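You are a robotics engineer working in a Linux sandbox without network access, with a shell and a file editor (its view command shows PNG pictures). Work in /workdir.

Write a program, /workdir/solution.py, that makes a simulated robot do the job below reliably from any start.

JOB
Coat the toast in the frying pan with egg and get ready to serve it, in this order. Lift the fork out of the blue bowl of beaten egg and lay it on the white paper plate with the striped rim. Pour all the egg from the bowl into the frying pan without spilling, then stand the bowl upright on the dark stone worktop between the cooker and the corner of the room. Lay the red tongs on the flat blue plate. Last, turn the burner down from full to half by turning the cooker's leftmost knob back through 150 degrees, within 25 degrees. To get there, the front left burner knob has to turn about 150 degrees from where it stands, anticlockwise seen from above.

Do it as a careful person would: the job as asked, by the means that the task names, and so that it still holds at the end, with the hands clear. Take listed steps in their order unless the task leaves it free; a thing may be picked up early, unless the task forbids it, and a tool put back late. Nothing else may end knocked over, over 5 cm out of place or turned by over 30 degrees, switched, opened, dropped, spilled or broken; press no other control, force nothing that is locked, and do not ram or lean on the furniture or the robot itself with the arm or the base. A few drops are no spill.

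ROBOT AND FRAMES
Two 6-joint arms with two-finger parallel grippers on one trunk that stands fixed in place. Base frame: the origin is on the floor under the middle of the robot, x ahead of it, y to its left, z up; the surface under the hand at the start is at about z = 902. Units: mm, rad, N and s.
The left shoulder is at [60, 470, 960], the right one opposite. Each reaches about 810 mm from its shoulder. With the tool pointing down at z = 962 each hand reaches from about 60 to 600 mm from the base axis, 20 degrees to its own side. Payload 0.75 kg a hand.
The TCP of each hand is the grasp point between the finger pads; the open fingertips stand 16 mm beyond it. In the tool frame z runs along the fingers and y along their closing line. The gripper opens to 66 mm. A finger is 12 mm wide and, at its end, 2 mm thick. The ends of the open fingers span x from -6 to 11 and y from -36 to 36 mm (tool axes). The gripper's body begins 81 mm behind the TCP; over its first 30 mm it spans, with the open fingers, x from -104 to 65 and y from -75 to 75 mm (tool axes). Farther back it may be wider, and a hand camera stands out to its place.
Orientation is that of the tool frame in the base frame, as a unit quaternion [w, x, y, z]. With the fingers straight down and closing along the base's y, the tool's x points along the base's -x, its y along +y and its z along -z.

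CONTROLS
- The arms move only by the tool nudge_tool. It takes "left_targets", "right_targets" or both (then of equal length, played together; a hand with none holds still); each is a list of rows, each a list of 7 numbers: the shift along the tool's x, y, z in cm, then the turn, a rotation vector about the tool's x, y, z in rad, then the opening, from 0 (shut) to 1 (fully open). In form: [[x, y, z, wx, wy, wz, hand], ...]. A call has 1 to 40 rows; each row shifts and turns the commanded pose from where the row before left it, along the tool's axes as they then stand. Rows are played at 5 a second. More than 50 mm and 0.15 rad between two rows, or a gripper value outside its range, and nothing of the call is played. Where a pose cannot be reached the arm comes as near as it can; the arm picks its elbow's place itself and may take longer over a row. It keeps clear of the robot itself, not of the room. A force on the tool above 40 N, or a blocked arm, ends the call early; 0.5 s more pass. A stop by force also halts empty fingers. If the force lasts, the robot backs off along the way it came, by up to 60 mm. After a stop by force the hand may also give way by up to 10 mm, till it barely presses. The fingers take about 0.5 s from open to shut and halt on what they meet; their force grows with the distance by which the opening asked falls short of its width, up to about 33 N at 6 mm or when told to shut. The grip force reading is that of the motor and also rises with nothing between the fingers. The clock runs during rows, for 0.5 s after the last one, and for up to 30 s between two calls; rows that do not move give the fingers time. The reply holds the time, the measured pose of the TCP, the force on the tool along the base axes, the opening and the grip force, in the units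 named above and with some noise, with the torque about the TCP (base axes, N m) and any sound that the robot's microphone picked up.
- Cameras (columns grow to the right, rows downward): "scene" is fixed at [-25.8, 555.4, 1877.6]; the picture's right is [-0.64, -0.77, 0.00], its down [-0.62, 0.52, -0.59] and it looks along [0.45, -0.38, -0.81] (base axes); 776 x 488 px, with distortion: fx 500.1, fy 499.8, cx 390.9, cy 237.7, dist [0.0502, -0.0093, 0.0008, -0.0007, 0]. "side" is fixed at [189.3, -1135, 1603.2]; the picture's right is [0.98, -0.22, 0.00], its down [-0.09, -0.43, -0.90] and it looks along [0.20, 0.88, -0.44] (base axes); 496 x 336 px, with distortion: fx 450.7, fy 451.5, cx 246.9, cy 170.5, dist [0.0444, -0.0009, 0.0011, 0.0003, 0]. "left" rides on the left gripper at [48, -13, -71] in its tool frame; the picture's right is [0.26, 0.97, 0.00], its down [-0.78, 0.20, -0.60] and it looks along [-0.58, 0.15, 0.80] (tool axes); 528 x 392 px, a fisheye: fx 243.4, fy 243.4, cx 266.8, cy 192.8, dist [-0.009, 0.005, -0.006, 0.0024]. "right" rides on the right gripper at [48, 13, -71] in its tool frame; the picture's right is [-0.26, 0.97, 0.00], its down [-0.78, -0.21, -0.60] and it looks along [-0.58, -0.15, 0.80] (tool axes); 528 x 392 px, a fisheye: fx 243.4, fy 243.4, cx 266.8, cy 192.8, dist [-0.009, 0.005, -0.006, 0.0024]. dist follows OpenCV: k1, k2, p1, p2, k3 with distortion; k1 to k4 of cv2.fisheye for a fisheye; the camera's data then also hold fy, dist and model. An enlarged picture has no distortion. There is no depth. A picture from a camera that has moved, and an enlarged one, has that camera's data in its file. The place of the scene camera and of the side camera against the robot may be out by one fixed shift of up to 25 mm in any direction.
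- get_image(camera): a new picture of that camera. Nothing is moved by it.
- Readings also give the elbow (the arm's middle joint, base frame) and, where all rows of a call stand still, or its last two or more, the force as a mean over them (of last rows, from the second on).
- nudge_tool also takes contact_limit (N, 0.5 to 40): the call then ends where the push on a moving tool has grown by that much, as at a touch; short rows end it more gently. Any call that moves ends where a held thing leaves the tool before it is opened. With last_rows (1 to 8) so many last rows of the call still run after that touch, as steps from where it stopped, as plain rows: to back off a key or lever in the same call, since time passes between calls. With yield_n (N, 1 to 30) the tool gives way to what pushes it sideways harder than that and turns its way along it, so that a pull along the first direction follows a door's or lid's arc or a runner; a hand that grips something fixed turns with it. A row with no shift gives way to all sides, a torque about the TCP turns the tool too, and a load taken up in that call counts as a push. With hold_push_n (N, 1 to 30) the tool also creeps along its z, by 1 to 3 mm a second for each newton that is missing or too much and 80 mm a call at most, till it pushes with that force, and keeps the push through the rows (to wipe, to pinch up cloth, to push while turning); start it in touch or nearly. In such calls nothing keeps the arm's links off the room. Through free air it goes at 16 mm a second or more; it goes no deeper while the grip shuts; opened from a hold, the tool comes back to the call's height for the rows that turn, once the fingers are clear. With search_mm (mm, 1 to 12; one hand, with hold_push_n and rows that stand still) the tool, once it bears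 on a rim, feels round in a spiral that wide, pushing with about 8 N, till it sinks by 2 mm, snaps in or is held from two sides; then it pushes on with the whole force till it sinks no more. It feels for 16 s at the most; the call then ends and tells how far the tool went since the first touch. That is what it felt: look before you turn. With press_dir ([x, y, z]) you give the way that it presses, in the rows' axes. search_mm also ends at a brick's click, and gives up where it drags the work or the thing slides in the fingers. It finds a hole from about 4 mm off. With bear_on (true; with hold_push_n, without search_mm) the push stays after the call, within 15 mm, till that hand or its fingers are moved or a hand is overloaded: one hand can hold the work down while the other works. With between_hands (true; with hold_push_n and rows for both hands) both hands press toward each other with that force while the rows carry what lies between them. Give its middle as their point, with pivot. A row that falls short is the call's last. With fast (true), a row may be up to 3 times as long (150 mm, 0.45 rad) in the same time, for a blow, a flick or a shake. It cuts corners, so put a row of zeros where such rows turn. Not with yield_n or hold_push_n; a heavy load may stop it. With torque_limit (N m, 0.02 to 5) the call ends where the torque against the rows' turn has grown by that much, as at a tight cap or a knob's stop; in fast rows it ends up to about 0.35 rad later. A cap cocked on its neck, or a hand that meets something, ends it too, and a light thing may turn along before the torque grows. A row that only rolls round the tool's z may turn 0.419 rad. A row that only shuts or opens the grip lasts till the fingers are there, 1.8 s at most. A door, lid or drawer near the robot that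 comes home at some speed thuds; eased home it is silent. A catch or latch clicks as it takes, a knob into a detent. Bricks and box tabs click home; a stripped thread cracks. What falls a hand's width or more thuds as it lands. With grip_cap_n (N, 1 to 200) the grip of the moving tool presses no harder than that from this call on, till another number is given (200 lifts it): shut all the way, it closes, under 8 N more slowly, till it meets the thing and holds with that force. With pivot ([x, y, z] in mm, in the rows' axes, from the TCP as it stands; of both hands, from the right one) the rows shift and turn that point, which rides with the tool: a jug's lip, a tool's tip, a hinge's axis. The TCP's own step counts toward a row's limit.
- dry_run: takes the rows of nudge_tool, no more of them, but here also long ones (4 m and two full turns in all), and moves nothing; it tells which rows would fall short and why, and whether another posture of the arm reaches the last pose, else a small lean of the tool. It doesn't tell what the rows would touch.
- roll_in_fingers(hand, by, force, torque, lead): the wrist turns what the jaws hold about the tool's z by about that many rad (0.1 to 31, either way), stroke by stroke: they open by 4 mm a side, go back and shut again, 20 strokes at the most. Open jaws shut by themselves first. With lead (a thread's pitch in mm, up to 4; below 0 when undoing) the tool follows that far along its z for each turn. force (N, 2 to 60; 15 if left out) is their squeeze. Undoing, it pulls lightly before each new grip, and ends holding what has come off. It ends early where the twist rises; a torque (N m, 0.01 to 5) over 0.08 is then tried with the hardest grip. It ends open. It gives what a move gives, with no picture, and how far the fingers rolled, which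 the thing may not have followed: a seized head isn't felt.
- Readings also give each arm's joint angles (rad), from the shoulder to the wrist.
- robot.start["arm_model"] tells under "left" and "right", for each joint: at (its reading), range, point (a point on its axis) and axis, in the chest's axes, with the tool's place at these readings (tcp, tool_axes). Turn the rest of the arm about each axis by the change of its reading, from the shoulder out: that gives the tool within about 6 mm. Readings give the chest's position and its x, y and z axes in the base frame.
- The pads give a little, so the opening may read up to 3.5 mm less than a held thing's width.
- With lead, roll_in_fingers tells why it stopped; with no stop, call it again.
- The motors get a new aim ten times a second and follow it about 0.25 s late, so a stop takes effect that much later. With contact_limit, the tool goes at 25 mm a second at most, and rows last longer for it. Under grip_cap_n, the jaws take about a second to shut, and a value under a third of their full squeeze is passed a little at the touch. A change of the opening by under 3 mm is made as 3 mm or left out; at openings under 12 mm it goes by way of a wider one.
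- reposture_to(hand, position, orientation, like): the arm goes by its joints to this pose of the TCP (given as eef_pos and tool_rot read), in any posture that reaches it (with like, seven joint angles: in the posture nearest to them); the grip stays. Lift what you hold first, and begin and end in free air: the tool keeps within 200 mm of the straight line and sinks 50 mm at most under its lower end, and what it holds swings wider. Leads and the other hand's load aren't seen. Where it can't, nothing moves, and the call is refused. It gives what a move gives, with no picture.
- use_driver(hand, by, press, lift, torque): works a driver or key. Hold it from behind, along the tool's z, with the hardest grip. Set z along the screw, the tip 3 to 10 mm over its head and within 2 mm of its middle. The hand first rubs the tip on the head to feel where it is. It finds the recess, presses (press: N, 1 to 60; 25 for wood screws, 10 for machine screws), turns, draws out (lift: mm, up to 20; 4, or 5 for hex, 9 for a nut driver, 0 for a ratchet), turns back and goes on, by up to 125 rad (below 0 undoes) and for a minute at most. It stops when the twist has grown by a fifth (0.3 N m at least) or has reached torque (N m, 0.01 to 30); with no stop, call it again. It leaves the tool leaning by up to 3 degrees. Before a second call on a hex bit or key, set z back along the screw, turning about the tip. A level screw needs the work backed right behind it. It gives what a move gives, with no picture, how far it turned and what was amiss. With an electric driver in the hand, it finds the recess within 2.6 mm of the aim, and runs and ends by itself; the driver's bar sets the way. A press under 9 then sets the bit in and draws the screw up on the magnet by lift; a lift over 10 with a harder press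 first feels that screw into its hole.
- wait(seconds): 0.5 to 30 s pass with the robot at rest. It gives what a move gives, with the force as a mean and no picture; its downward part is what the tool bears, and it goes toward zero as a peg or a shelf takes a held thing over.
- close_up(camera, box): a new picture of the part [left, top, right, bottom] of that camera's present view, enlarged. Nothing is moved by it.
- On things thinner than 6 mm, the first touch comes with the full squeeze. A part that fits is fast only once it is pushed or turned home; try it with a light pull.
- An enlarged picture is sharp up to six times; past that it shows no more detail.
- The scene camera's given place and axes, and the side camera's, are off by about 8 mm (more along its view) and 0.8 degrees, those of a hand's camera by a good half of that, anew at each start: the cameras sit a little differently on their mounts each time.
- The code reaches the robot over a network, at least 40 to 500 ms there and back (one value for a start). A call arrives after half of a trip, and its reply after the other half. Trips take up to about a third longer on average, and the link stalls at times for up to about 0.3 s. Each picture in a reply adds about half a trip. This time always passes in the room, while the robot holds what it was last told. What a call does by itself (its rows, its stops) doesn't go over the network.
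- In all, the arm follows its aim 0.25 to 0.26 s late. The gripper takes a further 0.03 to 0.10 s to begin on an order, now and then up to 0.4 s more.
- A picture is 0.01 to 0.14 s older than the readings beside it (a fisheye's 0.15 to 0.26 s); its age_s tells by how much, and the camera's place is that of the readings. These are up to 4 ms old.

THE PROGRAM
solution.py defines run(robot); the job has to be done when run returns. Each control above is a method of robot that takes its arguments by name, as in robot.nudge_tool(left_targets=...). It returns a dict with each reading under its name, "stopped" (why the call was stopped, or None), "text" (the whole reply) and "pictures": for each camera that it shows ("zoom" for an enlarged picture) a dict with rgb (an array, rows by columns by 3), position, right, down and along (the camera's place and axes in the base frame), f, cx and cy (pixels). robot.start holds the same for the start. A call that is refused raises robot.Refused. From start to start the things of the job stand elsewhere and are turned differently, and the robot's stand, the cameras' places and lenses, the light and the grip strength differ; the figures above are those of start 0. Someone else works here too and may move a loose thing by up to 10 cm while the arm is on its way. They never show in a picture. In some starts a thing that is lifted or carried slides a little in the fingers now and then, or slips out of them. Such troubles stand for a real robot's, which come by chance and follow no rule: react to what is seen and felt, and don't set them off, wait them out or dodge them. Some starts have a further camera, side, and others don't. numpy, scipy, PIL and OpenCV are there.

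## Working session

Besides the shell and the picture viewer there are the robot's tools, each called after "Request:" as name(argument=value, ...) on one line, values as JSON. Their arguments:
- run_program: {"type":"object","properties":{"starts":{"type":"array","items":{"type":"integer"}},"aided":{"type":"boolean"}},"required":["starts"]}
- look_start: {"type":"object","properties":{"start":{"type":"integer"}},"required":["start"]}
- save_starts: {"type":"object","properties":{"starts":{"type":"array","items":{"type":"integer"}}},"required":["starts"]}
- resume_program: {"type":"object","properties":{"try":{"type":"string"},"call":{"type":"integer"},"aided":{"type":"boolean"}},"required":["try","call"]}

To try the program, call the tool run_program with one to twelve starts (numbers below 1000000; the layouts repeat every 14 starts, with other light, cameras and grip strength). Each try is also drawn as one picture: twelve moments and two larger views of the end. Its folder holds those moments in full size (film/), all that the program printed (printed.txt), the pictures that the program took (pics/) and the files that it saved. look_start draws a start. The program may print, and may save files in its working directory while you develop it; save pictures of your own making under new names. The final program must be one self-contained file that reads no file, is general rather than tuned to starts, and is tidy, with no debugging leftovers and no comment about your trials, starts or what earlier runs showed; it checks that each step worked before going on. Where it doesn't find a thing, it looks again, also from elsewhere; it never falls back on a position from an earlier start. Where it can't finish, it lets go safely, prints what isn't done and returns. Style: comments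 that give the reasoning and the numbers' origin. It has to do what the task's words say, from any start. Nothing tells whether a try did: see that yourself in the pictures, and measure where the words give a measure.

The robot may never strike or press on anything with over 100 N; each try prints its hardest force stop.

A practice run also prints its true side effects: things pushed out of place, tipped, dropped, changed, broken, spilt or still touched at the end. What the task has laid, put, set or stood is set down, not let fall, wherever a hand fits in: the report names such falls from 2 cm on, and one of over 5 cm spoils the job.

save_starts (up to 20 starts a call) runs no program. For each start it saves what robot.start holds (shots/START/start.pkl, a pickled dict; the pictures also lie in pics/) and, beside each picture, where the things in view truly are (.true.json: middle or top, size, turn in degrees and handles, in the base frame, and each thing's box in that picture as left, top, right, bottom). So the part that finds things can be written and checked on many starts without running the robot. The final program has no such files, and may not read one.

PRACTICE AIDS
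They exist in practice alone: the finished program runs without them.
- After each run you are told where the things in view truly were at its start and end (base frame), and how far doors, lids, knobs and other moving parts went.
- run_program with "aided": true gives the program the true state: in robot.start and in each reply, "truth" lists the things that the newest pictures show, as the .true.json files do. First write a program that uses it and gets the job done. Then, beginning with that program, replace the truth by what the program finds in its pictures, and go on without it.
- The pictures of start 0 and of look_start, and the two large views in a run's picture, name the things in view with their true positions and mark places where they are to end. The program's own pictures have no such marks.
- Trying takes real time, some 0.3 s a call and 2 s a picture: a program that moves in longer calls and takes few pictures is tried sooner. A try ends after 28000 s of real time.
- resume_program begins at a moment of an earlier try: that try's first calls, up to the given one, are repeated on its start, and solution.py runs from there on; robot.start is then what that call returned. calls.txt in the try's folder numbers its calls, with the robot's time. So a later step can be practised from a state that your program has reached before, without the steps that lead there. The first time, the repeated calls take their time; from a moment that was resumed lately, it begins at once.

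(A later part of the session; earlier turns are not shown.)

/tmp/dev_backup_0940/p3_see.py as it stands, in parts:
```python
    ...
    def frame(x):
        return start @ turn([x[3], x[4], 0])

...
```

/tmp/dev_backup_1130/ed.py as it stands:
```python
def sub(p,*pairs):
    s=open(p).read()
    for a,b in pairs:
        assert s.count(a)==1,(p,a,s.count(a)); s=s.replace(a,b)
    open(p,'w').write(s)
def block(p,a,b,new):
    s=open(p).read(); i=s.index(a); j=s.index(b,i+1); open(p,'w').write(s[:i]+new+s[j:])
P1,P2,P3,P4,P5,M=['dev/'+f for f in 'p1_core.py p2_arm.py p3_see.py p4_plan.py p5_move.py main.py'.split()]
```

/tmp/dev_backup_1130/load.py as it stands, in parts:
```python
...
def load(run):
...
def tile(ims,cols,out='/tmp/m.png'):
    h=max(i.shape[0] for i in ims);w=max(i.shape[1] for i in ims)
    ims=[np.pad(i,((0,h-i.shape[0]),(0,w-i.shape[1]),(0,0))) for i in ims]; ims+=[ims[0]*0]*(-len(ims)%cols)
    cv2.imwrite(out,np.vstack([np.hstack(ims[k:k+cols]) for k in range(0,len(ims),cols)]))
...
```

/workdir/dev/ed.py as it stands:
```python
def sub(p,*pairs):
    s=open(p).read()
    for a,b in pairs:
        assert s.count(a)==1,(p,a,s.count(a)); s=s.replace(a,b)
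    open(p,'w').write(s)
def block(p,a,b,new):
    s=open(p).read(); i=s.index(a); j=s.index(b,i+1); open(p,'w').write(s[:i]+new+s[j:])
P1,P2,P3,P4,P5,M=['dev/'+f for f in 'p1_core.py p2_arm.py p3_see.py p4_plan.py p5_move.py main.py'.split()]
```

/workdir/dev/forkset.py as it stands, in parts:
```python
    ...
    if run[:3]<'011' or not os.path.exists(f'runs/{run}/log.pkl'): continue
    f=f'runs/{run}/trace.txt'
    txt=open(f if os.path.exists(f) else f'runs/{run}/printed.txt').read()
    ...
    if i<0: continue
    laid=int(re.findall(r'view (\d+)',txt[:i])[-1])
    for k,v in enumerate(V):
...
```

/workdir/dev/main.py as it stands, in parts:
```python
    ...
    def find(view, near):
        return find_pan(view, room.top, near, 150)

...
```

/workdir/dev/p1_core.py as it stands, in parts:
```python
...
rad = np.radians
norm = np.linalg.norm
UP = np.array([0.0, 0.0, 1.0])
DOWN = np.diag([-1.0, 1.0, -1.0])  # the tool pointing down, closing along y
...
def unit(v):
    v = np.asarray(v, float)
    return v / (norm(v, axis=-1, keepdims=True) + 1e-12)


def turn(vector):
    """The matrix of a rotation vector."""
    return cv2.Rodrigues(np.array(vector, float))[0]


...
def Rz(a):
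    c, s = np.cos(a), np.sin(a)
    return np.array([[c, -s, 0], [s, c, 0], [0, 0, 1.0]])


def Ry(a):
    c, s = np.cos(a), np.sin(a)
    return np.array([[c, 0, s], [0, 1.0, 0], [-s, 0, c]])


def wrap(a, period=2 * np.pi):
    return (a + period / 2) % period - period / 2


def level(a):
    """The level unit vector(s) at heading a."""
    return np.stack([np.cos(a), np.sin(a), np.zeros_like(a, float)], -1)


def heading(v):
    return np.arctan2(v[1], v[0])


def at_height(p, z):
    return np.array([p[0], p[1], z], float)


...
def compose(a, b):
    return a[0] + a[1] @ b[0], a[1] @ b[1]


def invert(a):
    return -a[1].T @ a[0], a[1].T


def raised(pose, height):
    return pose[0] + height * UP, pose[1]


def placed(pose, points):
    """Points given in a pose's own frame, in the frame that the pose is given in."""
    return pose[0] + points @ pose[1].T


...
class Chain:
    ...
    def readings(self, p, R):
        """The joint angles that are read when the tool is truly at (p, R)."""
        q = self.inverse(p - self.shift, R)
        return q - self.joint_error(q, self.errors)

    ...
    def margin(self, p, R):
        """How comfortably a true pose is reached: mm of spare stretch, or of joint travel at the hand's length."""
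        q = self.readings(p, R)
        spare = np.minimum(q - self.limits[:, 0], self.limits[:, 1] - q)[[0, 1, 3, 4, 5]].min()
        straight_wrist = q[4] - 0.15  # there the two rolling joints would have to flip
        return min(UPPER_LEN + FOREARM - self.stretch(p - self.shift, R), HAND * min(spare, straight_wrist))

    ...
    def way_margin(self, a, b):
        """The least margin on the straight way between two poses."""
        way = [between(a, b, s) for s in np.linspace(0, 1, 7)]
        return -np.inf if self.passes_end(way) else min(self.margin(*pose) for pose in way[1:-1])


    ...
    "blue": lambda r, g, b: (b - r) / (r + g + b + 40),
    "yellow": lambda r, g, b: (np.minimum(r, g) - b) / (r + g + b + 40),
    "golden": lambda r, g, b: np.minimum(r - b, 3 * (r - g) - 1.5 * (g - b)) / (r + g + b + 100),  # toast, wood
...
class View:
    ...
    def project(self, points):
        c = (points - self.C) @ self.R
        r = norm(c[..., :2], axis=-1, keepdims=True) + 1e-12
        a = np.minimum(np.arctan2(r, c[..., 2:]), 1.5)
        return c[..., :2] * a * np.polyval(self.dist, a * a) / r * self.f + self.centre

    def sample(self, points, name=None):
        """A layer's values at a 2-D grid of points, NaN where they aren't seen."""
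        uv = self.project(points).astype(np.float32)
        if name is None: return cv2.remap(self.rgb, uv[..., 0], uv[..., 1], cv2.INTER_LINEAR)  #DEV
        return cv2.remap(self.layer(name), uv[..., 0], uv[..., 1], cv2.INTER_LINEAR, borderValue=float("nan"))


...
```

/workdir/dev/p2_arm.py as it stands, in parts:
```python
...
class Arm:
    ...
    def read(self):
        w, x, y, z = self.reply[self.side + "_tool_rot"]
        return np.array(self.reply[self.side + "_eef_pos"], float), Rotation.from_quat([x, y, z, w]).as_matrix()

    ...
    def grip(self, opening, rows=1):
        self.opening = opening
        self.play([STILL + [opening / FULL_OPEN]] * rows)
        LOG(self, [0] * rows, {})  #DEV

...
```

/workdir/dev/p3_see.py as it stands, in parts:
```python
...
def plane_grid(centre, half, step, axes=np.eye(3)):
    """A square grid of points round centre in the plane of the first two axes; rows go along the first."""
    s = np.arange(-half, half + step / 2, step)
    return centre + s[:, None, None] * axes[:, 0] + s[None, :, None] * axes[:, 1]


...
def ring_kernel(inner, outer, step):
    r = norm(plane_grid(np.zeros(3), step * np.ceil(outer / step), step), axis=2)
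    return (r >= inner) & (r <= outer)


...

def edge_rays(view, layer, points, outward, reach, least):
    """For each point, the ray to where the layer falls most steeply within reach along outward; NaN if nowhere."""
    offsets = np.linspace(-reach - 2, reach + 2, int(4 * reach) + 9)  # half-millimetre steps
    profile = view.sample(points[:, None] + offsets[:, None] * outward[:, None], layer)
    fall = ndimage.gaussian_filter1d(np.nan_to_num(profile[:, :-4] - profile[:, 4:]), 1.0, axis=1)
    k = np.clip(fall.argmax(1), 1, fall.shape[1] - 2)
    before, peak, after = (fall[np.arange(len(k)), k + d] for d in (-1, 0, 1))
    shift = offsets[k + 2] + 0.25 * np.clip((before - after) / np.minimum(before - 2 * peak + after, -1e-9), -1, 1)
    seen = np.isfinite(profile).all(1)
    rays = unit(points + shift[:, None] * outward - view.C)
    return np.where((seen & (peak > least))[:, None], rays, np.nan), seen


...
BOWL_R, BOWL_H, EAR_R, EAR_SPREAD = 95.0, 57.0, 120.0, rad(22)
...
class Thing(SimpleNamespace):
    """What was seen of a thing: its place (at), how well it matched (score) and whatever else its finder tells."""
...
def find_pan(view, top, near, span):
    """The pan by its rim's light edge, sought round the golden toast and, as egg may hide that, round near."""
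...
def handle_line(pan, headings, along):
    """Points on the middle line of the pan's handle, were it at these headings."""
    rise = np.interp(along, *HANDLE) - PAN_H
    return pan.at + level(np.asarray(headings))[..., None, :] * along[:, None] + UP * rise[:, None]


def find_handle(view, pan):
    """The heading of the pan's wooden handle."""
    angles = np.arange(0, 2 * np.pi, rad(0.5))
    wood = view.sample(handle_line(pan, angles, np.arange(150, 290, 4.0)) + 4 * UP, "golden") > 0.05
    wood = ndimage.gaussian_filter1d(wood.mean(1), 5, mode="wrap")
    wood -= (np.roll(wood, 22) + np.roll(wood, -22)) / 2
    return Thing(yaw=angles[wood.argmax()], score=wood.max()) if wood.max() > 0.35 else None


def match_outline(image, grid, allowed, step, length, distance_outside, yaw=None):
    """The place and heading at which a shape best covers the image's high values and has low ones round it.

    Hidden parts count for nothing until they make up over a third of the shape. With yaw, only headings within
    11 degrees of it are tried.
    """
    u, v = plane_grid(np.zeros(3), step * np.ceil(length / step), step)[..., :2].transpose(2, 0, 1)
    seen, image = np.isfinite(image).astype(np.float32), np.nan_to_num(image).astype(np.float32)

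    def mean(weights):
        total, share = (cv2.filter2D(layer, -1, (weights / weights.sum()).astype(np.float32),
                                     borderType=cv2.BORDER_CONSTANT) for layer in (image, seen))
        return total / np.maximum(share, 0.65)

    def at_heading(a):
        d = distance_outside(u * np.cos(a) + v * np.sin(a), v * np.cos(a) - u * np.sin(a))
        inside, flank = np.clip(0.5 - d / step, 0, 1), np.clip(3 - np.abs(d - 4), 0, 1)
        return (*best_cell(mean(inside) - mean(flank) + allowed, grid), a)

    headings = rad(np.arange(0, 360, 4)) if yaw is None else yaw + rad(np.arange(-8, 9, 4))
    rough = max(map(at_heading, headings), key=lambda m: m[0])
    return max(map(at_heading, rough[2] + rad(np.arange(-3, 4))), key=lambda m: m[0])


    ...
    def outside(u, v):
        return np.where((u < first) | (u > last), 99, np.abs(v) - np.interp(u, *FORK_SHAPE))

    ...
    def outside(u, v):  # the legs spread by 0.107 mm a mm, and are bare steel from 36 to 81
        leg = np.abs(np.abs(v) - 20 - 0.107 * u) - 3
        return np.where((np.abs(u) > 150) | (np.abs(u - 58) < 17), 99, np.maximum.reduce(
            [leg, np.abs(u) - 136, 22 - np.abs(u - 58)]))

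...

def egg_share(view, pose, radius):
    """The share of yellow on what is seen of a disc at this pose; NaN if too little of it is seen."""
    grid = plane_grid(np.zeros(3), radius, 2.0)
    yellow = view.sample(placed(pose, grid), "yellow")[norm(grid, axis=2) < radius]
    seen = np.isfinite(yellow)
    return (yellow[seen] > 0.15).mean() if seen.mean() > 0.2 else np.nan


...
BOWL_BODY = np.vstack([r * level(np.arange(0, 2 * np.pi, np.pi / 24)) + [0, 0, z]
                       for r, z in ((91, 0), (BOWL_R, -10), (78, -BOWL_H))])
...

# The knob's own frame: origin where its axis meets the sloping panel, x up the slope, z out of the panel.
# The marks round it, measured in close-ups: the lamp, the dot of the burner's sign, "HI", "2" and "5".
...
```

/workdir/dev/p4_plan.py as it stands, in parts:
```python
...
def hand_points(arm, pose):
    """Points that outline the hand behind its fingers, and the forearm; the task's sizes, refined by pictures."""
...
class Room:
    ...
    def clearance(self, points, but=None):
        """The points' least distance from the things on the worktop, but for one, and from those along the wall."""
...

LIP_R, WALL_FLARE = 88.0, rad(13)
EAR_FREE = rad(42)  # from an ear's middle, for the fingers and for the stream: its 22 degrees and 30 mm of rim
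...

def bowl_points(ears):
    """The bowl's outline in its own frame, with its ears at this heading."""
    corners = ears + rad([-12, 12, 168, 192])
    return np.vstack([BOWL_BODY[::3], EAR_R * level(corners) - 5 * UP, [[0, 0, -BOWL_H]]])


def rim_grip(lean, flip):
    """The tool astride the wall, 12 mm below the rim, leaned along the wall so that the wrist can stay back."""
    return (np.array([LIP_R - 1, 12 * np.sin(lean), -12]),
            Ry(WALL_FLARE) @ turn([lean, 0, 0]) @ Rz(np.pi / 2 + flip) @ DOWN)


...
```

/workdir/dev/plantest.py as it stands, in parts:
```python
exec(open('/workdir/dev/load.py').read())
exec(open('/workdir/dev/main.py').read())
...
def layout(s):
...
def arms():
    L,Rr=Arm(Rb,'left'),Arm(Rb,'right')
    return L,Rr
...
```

View /tmp/m.png

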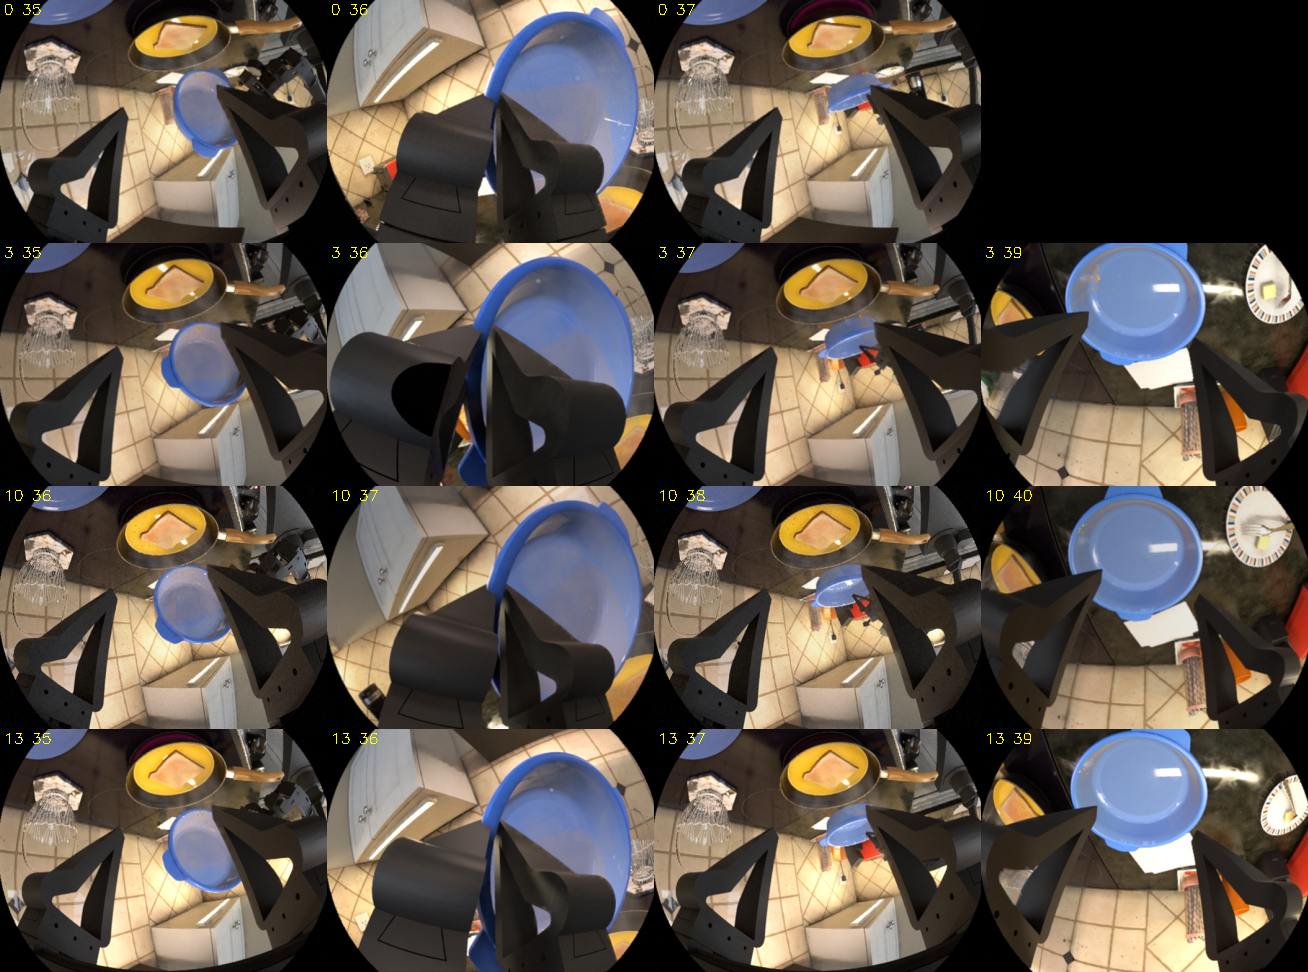

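```bash
cd /workdir; sed -i 's/^            else: print(s,j,None.*/            else: print(s,j,None)/' /tmp/a.py; python3 /tmp/a.py | cut -c1-900
```

```text
0 36 None
0 38 None
3 36 None
3 38 None
8 38 None
8 40 None
10 37 None
10 39 None
11 37 None
11 39 None
13 36 None
13 38 None
[{'name': 'salad fork', 'centre': [602.0, 589.0, 937.0], 'size': [136.0, 22.0, 24.0], 'yaw': 45.0, 'tilt': 3, 'foot_top_z': [921.0, 953.0]}, {'name': 'paper plate', 'centre': [614.0, 600.0, 923.0], 'size': [166.0, 162.0, 17.0], 'yaw': -176.0, 'tilt': 0, 'foot_top_z': [914.0, 931.0]}, {'name': 'plastic bowl', 'centre': [612.0, 123.0, 1037.0], 'size': [228.0, 176.0, 58.0], 'yaw': -26.0, 'tilt': 6, 'foot_top_z': [993.0, 1080.0]}, {'name': 'frying pan', 'centre': [516.0, 25.0, 955.0], 'size': [418.0, 244.0, 81.0], 'yaw': 155.0, 'tilt': 0, 'foot_top_z': [914.0, 995.0], 'handles': [[393.0, 81.0, 985.0]]}, {'name': 'corner worktop', 'top': [700.0, 410.0, 914.0], 'size': [520.0, 540.0], 'yaw': -90.0}, {'name': 'tongs', 'centre': [465.0, -285.0, 929.0], 'size': [269.0, 45.0, 30.0], 'yaw': -90.0, 'tilt': 0, 'foot_top_z': [914.0, 944.0], 'handles': [[450.0, -253.0, 929.0]]}, {'name': 'side plate', 
```

View /tmp/m.png

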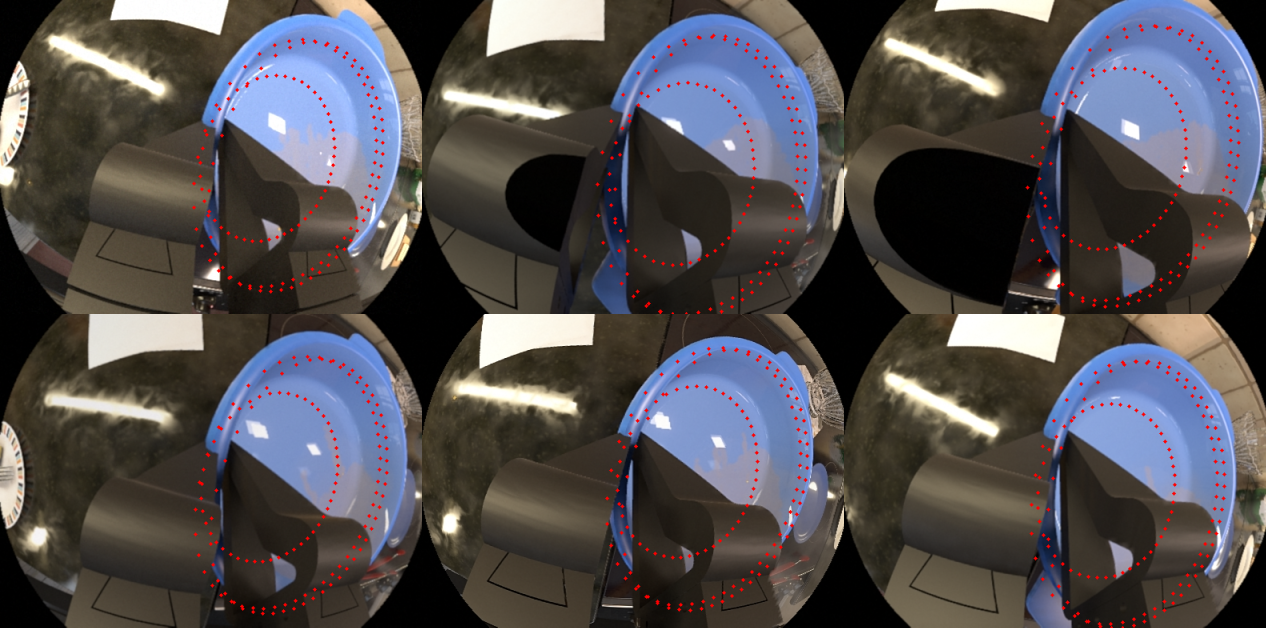

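```bash
cd /workdir; cat > /tmp/b.py <<'E'
exec(open('/workdir/dev/load.py').read())
for s,lean in ((0,-30),(3,-40),(8,-30),(10,-30),(11,-30),(13,-40)):
    V,d=load(f'014_start{s}')
    txt=open(f'runs/014_start{s}/trace.txt').read(); k=int(re.findall(r'view (\d+)',txt[:txt.find('> egg ')])[-1])
    k0=int(re.findall(r'view (\d+)',txt[:txt.find('> held bowl')])[-1])
    out=[]
    for i in list(range(k0,k-2))+[k-1]:
        t=[t for t in V[i].truth if t['name']=='plastic bowl']
        if t: out.append((t[0]['centre'],t[0]['yaw'],t[0]['tilt'],t[0]['foot_top_z'][0]))
    print(s,out)
E
python3 /tmp/b.py
```

```text
0 [([617.0, 186.0, 1051.0], -170.0, 4, 1011.0), ([593.0, 82.0, 1117.0], 112.0, 100, 970.0), ([630.0, 180.0, 1049.0], -168.0, 8, 1001.0)]
3 [([601.0, 132.0, 1025.0], -40.0, 3, 989.0), ([578.0, 33.0, 1125.0], -50.0, 98, 1023.0), ([613.0, 123.0, 1030.0], -40.0, 6, 985.0)]
8 [([610.0, 170.0, 1019.0], -14.0, 2, 985.0), ([587.0, 63.0, 1146.0], -59.0, 97, 1007.0), ([626.0, 158.0, 1051.0], -12.0, 9, 1000.0)]
10 [([564.0, 124.0, 1023.0], -9.0, 4, 987.0), ([554.0, 138.0, 1020.0], -9.0, 3, 987.0), ([534.0, 36.0, 1114.0], -51.0, 101, 972.0), ([565.0, 125.0, 1034.0], -9.0, 6, 990.0)]
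11 [([586.0, 148.0, 1022.0], -19.0, 4, 983.0), ([578.0, 154.0, 1016.0], -18.0, 2, 981.0), ([549.0, 76.0, 1146.0], -68.0, 101, 1001.0), ([588.0, 142.0, 1021.0], -19.0, 6, 977.0)]
13 [([600.0, 131.0, 1023.0], -26.0, 3, 987.0), ([578.0, 30.0, 1135.0], -53.0, 99, 1012.0), ([612.0, 123.0, 1037.0], -26.0, 6, 993.0)]
```

```bash
cd /workdir; cat > /tmp/c.py <<'E'
exec(open('/workdir/dev/load.py').read())
def fit2(view, grip):
    """grip: tool pose in the bowl frame. returns the bowl's pose"""
    pose=compose(view.tool,invert(grip)); pin=grip[0]
    x, spread = np.zeros(6), np.array([2, 3, 8, 0.2, 0.2, 0.2])
    outward=level(np.arange(0,2*np.pi,rad(3)))
    def moved(x): return compose(compose(pose,(pin+x[:3],turn(x[3:]))),(-pin,np.eye(3)))
    def miss(x):
        to_point = placed(moved(x),outline) - view.C
        return ((to_point - rays * norm(to_point, axis=1)[:, None]) * across).sum(1)
    for reach in (30, 16, 8, 4):
        now=moved(x)
        rings=np.array([r*outward+z*UP for r,z in RINGS])
        sight=unit(placed(now,rings)-view.C)
        across=unit(np.cross(sight[0],np.cross(UP,outward)@now[1].T)); across*=np.sign((across*(outward@now[1].T)).sum(1))[:,None]
        pick=(sight*across).sum(2).argmax(0); outline=rings[pick,np.arange(len(pick))]
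        points=placed(now,outline)
        offsets = np.linspace(-reach - 2, reach + 2, int(4 * reach) + 9)
        profile = view.sample(points[:, None] + offsets[:, None] * across[:, None], LAYER).clip(0,CL)
        fall = ndimage.gaussian_filter1d(np.nan_to_num(profile[:, :-4] - profile[:, 4:]), 1.0, axis=1)
        k=fall.argmax(1); good=(fall.max(1)>0.03)&np.isfinite(profile[:,len(offsets)//2])
        n=np.isfinite(profile[:,len(offsets)//2]).sum()
        rays=unit(points+offsets[k+2][:,None]*across-view.C)
        if good.sum()<20: return None
        outline,rays,across=outline[good],rays[good],across[good]
        x = least_squares(lambda x: np.r_[np.arcsinh(miss(x) / (reach / 4)), x / spread], x, x_scale=spread, loss="cauchy").x
    return moved(x),x,(np.abs(miss(x))<1.5).sum(),n,rays
RINGS=((91,0),(95,-10)); LAYER='blue'; CL=0.15
ims=[]
for s,lean in ((0,-30),(3,-40),(8,-30),(10,-30),(11,-30),(13,-40)):
    V,d=load(f'014_start{s}')
    txt=open(f'runs/014_start{s}/trace.txt').read(); k=int(re.findall(r'view (\d+)',txt[:txt.find('> egg ')])[-1])
    F=[f for f in (0,np.pi) if compose(V[k].tool,invert(rim_grip(rad(lean),f)))[1][2,2]>0.9][0]
    for j in (k-2,k):
        v=V[j]; r=fit2(v,rim_grip(rad(lean),F)); t=[t for t in v.truth if t['name']=='plastic bowl'][0]
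        if not r: print(s,j,None); continue
        b=r[0]; c=b[0]-28*b[1][:,2]
        print(s,j,F>0,r[1][:3],np.degrees(r[1][3:]),r[2:4],'err',c-t['centre'],'tilt',np.degrees(np.arccos(b[1][2,2])).round(1),t['tilt'])
        im=v.rgb[...,::-1].copy()
        for u in v.project(placed(b,BOWL_BODY)): cv2.circle(im,tuple(int(x) for x in u),2,(0,0,255),-1)
        for u in v.project(v.C+100*r[4]): cv2.circle(im,tuple(int(x) for x in u),1,(0,255,0),-1)
        if s in(0,8,11): ims.append(cv2.resize(im,None,fx=0.8,fy=0.8,interpolation=cv2.INTER_AREA))
tile(ims[::2]+ims[1::2],3)
E
python3 /tmp/c.py
```

```text
0 36 False [ 0.4 -0.1  0.8] [-1.8  5.6 11.1] (50, 63) err [ 1.1 -3.1 -0.2] tilt 99.5 100
0 38 False [ 1.  -0.1  1.8] [-1.5  5.9 10.6] (50, 64) err [4.4 0.1 5.5] tilt 7.2 8
3 36 False [ 0.2 -0.2 -6.6] [ 0.   5.6 10. ] (41, 54) err [ 5.7 -5.3  5.3] tilt 96.7 98
3 38 False [-0.3 -0.3 -2. ] [-2.2  5.2 10.4] (44, 55) err [ 7.  -2.4  4.2] tilt 5.7 6
8 38 False [-0.  -0.3 -0.5] [ 1.9  7.9 12. ] (38, 51) err [-1.  -3.6  1.7] tilt 95.2 97
8 40 False [ 7.2  0.3 22.6] [6.6 2.3 5.5] (42, 52) err [-10.7   4.   15.9] tilt 0.8 9
10 37 False [ 0.6 -0.1  1.2] [ 2.2  5.9 10.1] (50, 62) err [-6.8 -4.5 -2.2] tilt 100.2 100
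10 39 False [ 4.5 -0.1 10.6] [2.5 4.4 7.9] (51, 65) err [-8.1  0.9  3.8] tilt 7.0 6
11 37 False [ 1.  -0.1 -3.4] [-2.9  2.5  5.9] (46, 59) err [-11.5  -2.9  -1.3] tilt 101.8 101
11 39 False [ 1.8 -0.   0.5] [-2.6  1.2  4.1] (44, 57) err [-7.7 -0.4  6.4] tilt 8.1 6
13 36 False [-0.1 -0.2 -2.1] [0.9 4.4 8.7] (46, 58) err [ 5.1 -5.2  3.2] tilt 97.4 99
13 38 False [-0.4 -0.2  0.4] [1.3 4.4 8.8] (47, 59) err [ 8.2 -0.9  2.7] tilt 4.3 6
```

```bash
cd /workdir; cat > /tmp/d.py <<'E'
import sys; sys.argv=['x','none']; __name__='x'
exec(open('/workdir/dev/plantest.py').read())
V,d=load('014_start0'); room=layout(0); L,_=arms(); L.chain=V[38].chain
room.knob.at=room.knob.at+[3,0,0]
g=rim_grip(rad(-30),0); now=compose((g[0]-1.7*UP,turn(rad([-2.1,7.4,0]))),(-g[0],np.eye(3))); g=compose(invert(now),g)
room.bowl=None; pts=bowl_points(rad(75)); tool0=V[38].tool
print(np.degrees(L.chain.readings(*tool0)), np.degrees(heading(compose(tool0,invert(g))[1][:,0])))
for y in (205,230):
  for yaw in range(30,226,15):
    pose=at_height(room.knob.at+[215,y,0],971),Rz(rad(yaw)); tool=compose(pose,g)
    print(y,yaw,round(room.clearance(placed(pose,pts))),round(L.chain.way_margin(tool0,raised(tool,80)),0),round(L.chain.margin(*tool)),round(room.clearance(hand_points(L,tool))),np.degrees(L.chain.readings(*tool))[3:])
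E
python3 /tmp/d.py
```

```text
[  25.7   21.4   66.7  -15.    58.8 -132.8] 105.06237389224785
205 30 20 -inf 20 45 [ 28.8  80.6 122.5]
205 45 22 -inf 53 42 [ 26.6  66.8 132.3]
205 60 38 -inf 86 42 [ 22.7  55.9 145.7]
205 75 44 -inf 40 44 [ 15.6  47.3 163.6]
205 90 46 32.0 6 63 [   4.7   42.3 -173.4]
205 105 45 79.0 98 63 [  -8.4   42.  -147. ]
205 120 44 80.0 133 75 [ -19.4   46.8 -121.6]
205 135 46 79.0 162 96 [ -25.7   55.1 -100.2]
205 150 45 78.0 151 115 [-27.6  65.1 -82.7]
205 165 41 76.0 128 84 [-26.7  75.8 -67.9]
205 180 24 67.0 99 50 [-24.   86.6 -54.8]
205 195 20 39.0 66 31 [-20.3  97.6 -42.7]
205 210 20 9.0 33 27 [-16.2 109.4 -31.1]
205 225 22 -21.0 -6 27 [-12.6 127.9 -20.9]
230 30 19 -inf 21 42 [ 29.2  81.5 120.1]
230 45 16 -inf 53 42 [ 27.3  67.9 129.6]
230 60 24 -inf 87 42 [ 23.8  56.8 142.5]
230 75 36 -inf 54 42 [ 17.4  48.  159.6]
230 90 35 21.0 -10 57 [   7.    42.2 -178. ]
230 105 34 81.0 82 63 [  -6.2   41.1 -151.6]
230 120 36 81.0 128 66 [ -18.    45.2 -125.6]
230 135 35 81.0 155 86 [ -25.1   53.  -103.3]
230 150 34 80.0 160 104 [-27.7  62.9 -85.1]
230 165 36 77.0 139 101 [-27.   73.5 -69.8]
230 180 25 74.0 110 66 [-24.5  84.2 -56.5]
230 195 16 49.0 78 42 [-20.9  94.9 -44.2]
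230 210 19 19.0 45 27 [-16.7 106.  -32.4]
230 225 16 -16.0 12 27 [-12.2 119.2 -20.9]
```

```bash
cd /workdir; grep -E "^  >" runs/014_start0/trace.txt | cut -c1-170 | head -32
```

```text
  > STEP finding the things
  > left [69 43 32 44 41 66 43 41 75 54 84] [-0.0, 0.36, -1.72, -2.48, 1.38, 0.74] [ 0.8 -0.6 -3.2]
  > bowl (([515.5, 306.6, 973.2]), score=0.002, ears=3.036)
  > paper plate (([515.7, 535.7, 925.4]), score=0.003)
  > pan (([614.2,  46.9, 966.7]), score=0.003)
  > butter Thing(offset=([-34., -20.,  -4.]), score=0.972)
  > pan's handle Thing(yaw=3.185, score=0.556)
  > knob (([326.2,  56.9, 877.2]), score=0.654) (([359.1,  98.6, 890.8]), 59.999, 0.371) [0.3 0.1 0.3 0.3 0.2]
  > right [55 37 35 61 36 52 73 48 61 66 47] [0.0, 0.14, -1.72, 0.45, -0.22, 0.7] [ 4.3 -1.2 -2.4]
  > blue plate (([ 620.4, -248.8,  935.2]), score=0.002)
  > tongs (([ 450.4, -230.8,  931.2]), score=0.599, yaw=4.712)
  > STEP laying the fork on the paper plate
  > bowl (([515.6, 307.1, 972.6]), score=0.002, ears=3.036)
  > fork (([515.4, 306.4, 937.6]), score=0.903, yaw=3.246)
  > grip [0. 0. 5.]
  > in place (([514.4, 306.4, 937.6]), score=0.858, yaw=3.228) 0.858
  > in place (([513.4, 306.4, 937.6]), score=0.867, yaw=3.228) 0.867
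  > lay 5.346 135.0
  > plate (([516.7, 535.8, 925.7]), score=0.002)
  > fork (([532.1, 522.8, 943.6]), score=0.646, yaw=2.373)
  > STEP pouring the egg into the pan
  > pan (([614.2,  47.2, 967.1]), score=0.002)
  > right sees pan (([606.7,  46.6, 967.7]), score=0.001)
  > bowl (([515.4, 307.6, 972.4]), score=0.002, ears=3.071)
  > rim grip 34.762 100.0 [ 87.  -6. -12.]
  > bowl now [515.4 311.6 972.6]
  > bowl now [515.4 311.6 972.6]
  > pour 24.356 (([-135.,  120.]), 45)
  > held bowl [-4.5 -6.5  5.6] -0.492 [-2.4  4.2  0. ]
  > pan (([614.4,  47.1, 966.9]), score=0.001)
  > held bowl [  5.4 -17.1   9.1] -1.737 [-2.1  7.4 -0. ]
  > egg 0.0 0.467
```

```bash
cd /workdir; cat > /tmp/d.py <<'E'
exec(open('/workdir/dev/load.py').read())
for run in sorted(glob.glob('runs/01[34]*')):
    run=run[5:]; txt=open(f'runs/{run}/trace.txt').read()
    if 'right sees pan' not in txt: continue
    V,d=load(run); out=[]
    for key in ('> right sees pan','> held bowl'):
        k=int(re.findall(r'view (\d+)',txt[:txt.find(key)])[-1]); v=V[k]
        at=np.array(eval(re.findall(r'right sees pan \(\(\[(.*?)\]',txt)[0]))
        for vv in ([V[k-1]] if key[2]=='r' else [])+[v]:
            pan=find_pan(vv,914,at,100); h=pan and find_handle(vv,pan); out.append(h and (round(np.degrees(h.yaw)),round(h.score,2)))
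    print(run,re.findall(r"handle Thing\(yaw=(.*?),",txt),out)
E
python3 /tmp/d.py
```

```text
013_start1 ['2.722'] [(301, 0.43), (154, 0.77), (154, 0.79)]
013_start4 ['2.687'] [(300, 0.54), (156, 0.85), (156, 0.86)]
013_start5 ['2.679'] [(300, 0.59), (290, 0.5), (156, 0.67)]
013_start6 ['2.731'] [(304, 0.54), (158, 0.88), (158, 0.89)]
013_start7 ['2.705'] [(300, 0.58), (157, 0.86), (157, 0.87)]
014_start0 ['3.185'] [(7, 0.43), (84, 0.82), (180, 0.69)]
014_start10 ['2.679'] [(303, 0.52), (154, 0.82), (154, 0.84)]
014_start11 ['2.705'] [(300, 0.55), (156, 0.87), (158, 0.82)]
014_start13 ['2.696'] [(302, 0.53), (154, 0.86), (155, 0.86)]
014_start3 ['2.696'] [(302, 0.46), (156, 0.81), (156, 0.83)]
014_start8 ['2.722'] [(300, 0.55), (154, 0.73), (154, 0.75)]
```

```bash
cd /workdir; for s in 10 13; do echo == $s; grep -E "^  >" runs/014_start$s/trace.txt | grep -vE "in place|grip \[|held bowl|bowl now" | cut -c5-110 | sed 's/score=//; s/[][()]//g' | tr -s ' ' | tr '\n' ';' ; echo; done; grep -h -E "^   t=" runs/014_start13/trace.txt | awk '{print $1}' | tr '\n' ' ' | sed 's/t=//g'
```

```text
== 10
STEP finding the things;left 38 41 42 46 44 74 35 63 71 64 80 -0.0, 0.64, -1.37, 3.22, 0.82, -5.45 0.8 -2.2 3.3;bowl 511.6, 266.6, 970.8, 0.003, ears=2.827;paper plate 481.4, 518.4, 926.4, 0.003;pan 533.8, -9.7, 962. , 0.002;butter Thingoffset=24., 4., -4., 0.953;pan's handle Thingyaw=2.679, 0.716;knob 261.8, 16.3, 874.8, 0.630 297.2, 56.7, 890. , 59.000, 0.280 0.2 0.2 0.2 0.4 0.1;right 20 11 29 29 7 46 39 23 20 16 30 -0.0, 0.17, -0.84, 0.78, 2.03, -1.62 -1.2 5.2 0.8;blue plate 554.7, -300.7, 931.7, 0.002;tongs 398.7, -280.7, 928.8, 0.755, yaw=4.712;STEP laying the fork on the paper plate;bowl 511.6, 266.9, 970.2, 0.002, ears=2.862;fork 508.8, 267.7, 935.2, 0.863, yaw=6.143;lay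 14.902 -75.0;plate 481.1, 516.8, 925.7, 0.003;fork 475.2, 546.3, 941.2, 0.486, yaw=4.939;STEP pouring the egg into the pan;pan 534. , -9.9, 962. , 0.002;right sees pan 539.8, -7.5, 964. , 0.002;bowl 511.4, 266.8, 970.2, 0.002, ears=2.862;rim grip 28.527 90.0 87. -6. -12.;pour 18.081 -135., 135., 30;pan 533.6, -9.6, 962.1, 0.002;pour 24.098 -135., 135., 45;pan 533.6, -9.5, 962.1, 0.002;egg 0.0 0.542;STEP standing the bowl on the worktop;stand 512.2 286.7 970.2 90.0;bowl 527.3, 286.3, 970.2, 0.002, ears=3.001;STEP laying the tongs on the blue plate;tongs 392.7, -282.7, 928.2, 0.546, yaw=4.747;lay 4.516 -45.0;plate 545.3, -303.2, 930.2, 0.002;tongs 555.4, -306.1, 942.2, 0.603, yaw=5.550;STEP turning the burner down;knob None 297.6, 56.7, 889.5, 59.000, 0.263 0.2 0.3 0.1 0.3 0.1;turn 150.000 33.5 24. 60. 3.1 44.9 19.7;knob None 297.3, 56.8, 889.6, 218.0, 0.267 0.1 0.2 0.2 0. 0.3;turn -8.999 30.7 20. 40. 3.1 86.8 17.1;knob None 296.8, 56.9, 890.5, 215.0, 0.269 0.5 0.2 0.3 0.3 0.2;
== 13
STEP finding the things;left 67 54 41 61 88 125 80 97 95 69 118 -0.0, 0.1, -0.89, -2.04, -1.29, 2.89 -2.8 1. 1.9;bowl 568.3, 265.2, 972.1, 0.002, ears=2.792;paper plate 614. , 600.8, 927.5, 0.002;pan 597.2, -10.1, 967.2, 0.003;butter Thingoffset=18., 16., -4., 0.726;pan's handle Thingyaw=2.696, 0.568;knob 325.2, 5.9, 876.1, 0.593 359.8, 49.3, 891.8, 58.000, 0.309 0.2 0.3 0.3 0.2 0.2;right 39 32 45 65 38 53 42 34 39 36 57 -0.0, 0.34, -1.44, 0.01, -0.15, -0.31 -1.3 0.4 -6.1;blue plate 641.7, -340.8, 933.1, 0.003;tongs 451.7, -284.8, 930.1, 0.648, yaw=4.712;STEP laying the fork on the paper plate;bowl 567.8, 265.7, 973.5, 0.002, ears=2.897;fork 563.2, 267.5, 938.5, 0.837, yaw=6.178;lay 20.077 45.0;plate 612.3, 599.6, 925.4, 0.003;fork 589.9, 581.3, 944.5, 0.585, yaw=0.785;STEP pouring the egg into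 the pan;pan 597.3, -10.2, 967. , 0.002;right sees pan 594. , -9.3, 965.2, 0.002;bowl 567.7, 265.5, 973.3, 0.002, ears=2.862;rim grip 45.099 119.999 87. -7.7 -12. ;pour 25.615 -135., 120., 45;pan 597.2, -10.3, 967.4, 0.002;egg nan 0.547;STEP standing the bowl on the worktop;stand 574.8 279.3 973.5 105.000;bowl 586.6, 282.4, 972.3, 0.002, ears=2.722;STEP laying the tongs on the blue plate;tongs 455.7, -282.8, 931.5, 0.487, yaw=4.729;lay 14.280 -45.0;plate 646.3, -342.5, 935.6, 0.002;tongs 658.2, -347.3, 945.5, 0.440, yaw=5.567;tongs 654.5, -345.8, 945.5, 0.401, yaw=5.567;STEP turning the burner down;knob None 359.4, 49.1, 892.6, 59.000, 0.321 0.5 0.1 0.3 0.2 0.3;turn 150.000 33.5 24. 60. 3.1 39.3 20.7;knob None 359.6, 49.1, 892.4, 216.0, 0.336 0.4 0.1 0.2 0.1 0.3;
1.7 4.1 6.5 9.5 12.8 16.1 19.1 22.5 25.5 28.1 30.9 41.0 45.5 48.4 50.7 53.2 56.0 59.2 62.4 65.4 69.0 72.0 74.7 77.3 108.1 110.5 118.8 121.1 123.6 125.4 127.2 131.6 133.8 135.1 136.9 138.8 140.9 147.2 153.4 157.9 161.3 168.6 171.0 172.3 174.8 176.4 178.1 182.4 183.8 188.5 192.6 196.6 199.8 202.9 206.0 211.8 216.8 218.5 220.6 222.9 225.1 231.7 235.6 244.4 246.8 248.1 250.7 252.0 253.4 255.4 257.1 260.2 262.6 264.6 267.4 269.5 273.8 277.6 283.2 287.0 294.1 296.6 298.3 300.0 308.7 310.2 312.7 316.0 320.6 322.4 
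```

```bash
cd /workdir; cat > /tmp/e.py <<'E'
exec(open('/workdir/dev/ed.py').read())
block(P3,'def find_handle(','def match_outline(','''def find_handle(views, pan, before=None):
    """The heading of the pan's wooden handle, within 40 degrees of the one before, if there is one.

    In a single view, egg or a lamp's glare may line up like a handle, so at first sight all views vote.
    """
    angles = np.arange(0, 2 * np.pi, rad(0.5))
    line = handle_line(pan, angles, np.arange(150, 290, 4.0)) + 4 * UP
    wood = sum((view.sample(line, "golden") > 0.05).mean(1) for view in views)
    wood = ndimage.gaussian_filter1d(wood, 5, mode="wrap")
    wood -= (np.roll(wood, 22) + np.roll(wood, -22)) / 2  # less what lies 11 degrees to either side
    if before:
        wood[np.abs(wrap(angles - before.yaw)) > rad(40)] = 0
    find_handle.debug = wood  #DEV
    return Thing(yaw=angles[wood.argmax()], score=wood.max()) if wood.max() > 0.35 * len(views) ** 0.5 else None


''')
block(P3,'def egg_share(','# The knob\'s own frame','''def egg_share(view, pose, inner, outer):
    """The share of yellow on what is seen of a ring at this pose; NaN if too little of it is seen."""
    grid = plane_grid(np.zeros(3), outer, 2.0)
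    yellow = view.sample(placed(pose, grid), "yellow")[ring_kernel(inner, outer, 2.0)]
    seen = np.isfinite(yellow)
    return (yellow[seen] > 0.15).mean() if seen.mean() > 0.1 else np.nan


# The bowl's own frame: origin in the middle of its rim, z up, x towards the grip. Its rim is turned down outside.
BOWL_RINGS = (91, 0), (BOWL_R, -10), (78, -BOWL_H)


def seat_of_bowl(view, grip):
    """The tool's pose in the held bowl's frame, by the rim's outline in the holding hand's picture; or None.

    The bowl can turn about the fingertips in any way, but shift only a little.
    """
    outward, pin = level(np.arange(0, 2 * np.pi, rad(3))), grip[0]
    rings = np.array([r * outward + z * UP for r, z in BOWL_RINGS[:2]])
    x, spread = np.zeros(6), np.array([1, 1, 2, 0.2, 0.2, 0.2])

    def bowl(x):
        return compose(compose(view.tool, invert(grip)), (pin + x[:3] - turn(x[3:]) @ pin, turn(x[3:])))

    def miss(x):
        to_point = placed(bowl(x), outline) - view.C
        return ((to_point - rays * norm(to_point, axis=1)[:, None]) * across).sum(1)

    for reach in (30, 16, 8, 4):
        sight = unit(placed(bowl(x), rings) - view.C)
        across = unit(np.cross(np.cross(UP, outward) @ bowl(x)[1].T, -sight[0]))
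        across *= np.sign((across * (outward @ bowl(x)[1].T)).sum(1))[:, None]
        outline = rings[(sight * across).sum(2).argmax(0), np.arange(len(outward))]  # the outer of the two rings
        rays, seen = edge_rays(view, "deep blue", placed(bowl(x), outline), across, reach, 0.03, in_sight=0.5)
        good = np.isfinite(rays[:, 0])
        if good.sum() < 20:
            return None
        outline, rays, across = outline[good], rays[good], across[good]
        x = least_squares(lambda x: np.r_[np.arcsinh(miss(x) / (reach / 4)), x / spread], x, x_scale=spread,
                          loss="cauchy").x
    seat_of_bowl.debug = x[:3], np.degrees(x[3:]), (np.abs(miss(x)) < 1.5).sum(), seen.sum()  #DEV
    # An ear takes up to a third of the arc in sight.
    return compose(invert(bowl(x)), view.tool) if (np.abs(miss(x)) < 1.5).sum() > 0.55 * seen.sum() else None


''')
sub(P3,('def edge_rays(view, layer, points, outward, reach, least):','def edge_rays(view, layer, points, outward, reach, least, in_sight=1.0):'),
('''    """For each point, the ray to where the layer falls most steeply within reach along outward; NaN if nowhere."""''',
'''    """For each point, the ray to where the layer falls most steeply within reach along outward; NaN if nowhere.

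    Also tells at which points the given share of that stretch is in sight.
    """'''),
('seen = np.isfinite(profile).all(1)','seen = np.isfinite(profile).mean(1) >= in_sight'))
sub(P1,('''    "yellow": lambda''','''    "deep blue": lambda r, g, b: np.clip((b - r) / (r + g + b + 40), 0, 0.15),  # shading on blue then makes no edge
    "yellow": lambda'''))
sub(P4,('''def bowl_points(ears):''','''BOWL_BODY = np.vstack([r * level(np.arange(0, 2 * np.pi, np.pi / 8)) + z * UP for r, z in BOWL_RINGS])


def bowl_points(ears):'''),
('LIP_R, WALL_FLARE = 88.0, rad(13)','LIP_R, WALL_FLARE = 88.0, rad(9)'),
('12 * np.sin(lean), -12]','-3 * np.sin(lean), -12]'))
s=open(P4).read().replace('BOWL_BODY[::3]','BOWL_BODY'); open(P4,'w').write(s)
E
python3 /tmp/e.py; cat > /tmp/d.py <<'E'
exec(open('/workdir/dev/load.py').read())
old=lambda lean,flip:(np.array([87,12*np.sin(lean),-12]),Ry(rad(13))@turn([lean,0,0])@Rz(np.pi/2+flip)@DOWN)
np.set_printoptions(precision=2)
for run in sorted(glob.glob('runs/01[34]*')):
    run=run[5:]; txt=open(f'runs/{run}/trace.txt').read(); V,d=load(run)
    at=np.array(eval(re.findall(r'> pan \(\(\[(.*?)\]',txt)[0])); pan=Thing(at=at)
    h=find_handle(V[:11],pan); w=find_handle.debug.copy(); w[np.abs(wrap(np.arange(720)*rad(.5)-h.yaw))<0.3]=0
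    out=[round(np.degrees(h.yaw)),round(h.score,2),round(w.max(),2)]
    if '> egg' in txt:
        k=int(re.findall(r'view (\d+)',txt[:txt.find('> egg ')])[-1]); lean=np.arcsin(float(re.findall(r'rim grip.*87\. +(\S+)',txt)[0])/12)
        g=old(lean,0); s=seat_of_bowl(V[k],g); out.append(seat_of_bowl.debug)
        if s:
            b=compose(V[k].tool,invert(s)); out.append(np.array([egg_share(V[k],compose(b,(-50*UP,np.eye(3))),0,76),egg_share(V[k-1],(at_height(at,926),np.eye(3)),74,94)]))
            if V[k].__dict__.get('truth'): t=[t for t in V[k].truth if t['name']=='plastic bowl'][0]; out+=[(b[0]-28*b[1][:,2]-t['centre']).round(),round(np.degrees(np.arccos(b[1][2,2]))),t['tilt']]
    print(run,*out)
E
python3 /tmp/d.py | sed 's/array//g' | tr -s ' '
```

```text
013_start0 182 1.38 1.14
013_start1 156 1.3 1.16 (([-0.15, -0.03, 0.71]), ([-0.43, 1.7 , 7.1 ]), 47, 58) [1. 0.]
013_start2 154 1.22 1.04
013_start4 154 2.44 0.65 (([-0.15, -0.03, 0.87]), ([-0.47, 3.89, 8. ]), 48, 59) [1. 0.]
013_start5 154 2.88 0.82 (([-0.17, -0.03, 1.11]), ([0.81, 2.49, 7. ]), 43, 61) [1. 0.]Traceback (most recent call last):
  File "/tmp/d.py", line 7, in <module>
    h=find_handle(V[:11],pan); w=find_handle.debug.copy(); w[np.abs(wrap(np.arange(720)*rad(.5)-h.yaw))<0.3]=0
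                                                                                                ^^^^^
AttributeError: 'NoneType' object has no attribute 'yaw'
```

```bash
cd /workdir; cat > /tmp/d.py <<'E'
exec(open('/workdir/dev/load.py').read())
ims=[]
for run in ('013_start6','013_start0'):
    txt=open(f'runs/{run}/trace.txt').read(); V,d=load(run)
    at=np.array(eval(re.findall(r'> pan \(\(\[(.*?)\]',txt)[0])); pan=Thing(at=at)
    line=handle_line(pan,np.arange(0,2*np.pi,rad(0.6)),np.arange(130,310,3.0))+4*UP
    col=[]
    for v in V[:12]:
        im=v.sample(line.transpose(1,0,2))[...,::-1].copy(); g=v.sample(line.transpose(1,0,2),'golden')
        im[np.isnan(g)]=(60,0,60); im[::3,::3][(g>0.05)[::3,::3]]=(0,255,0); col.append(im)
    ims.append(np.vstack(col))
tile(ims,2)
E
python3 /tmp/d.py
```

```text
(no output)
```

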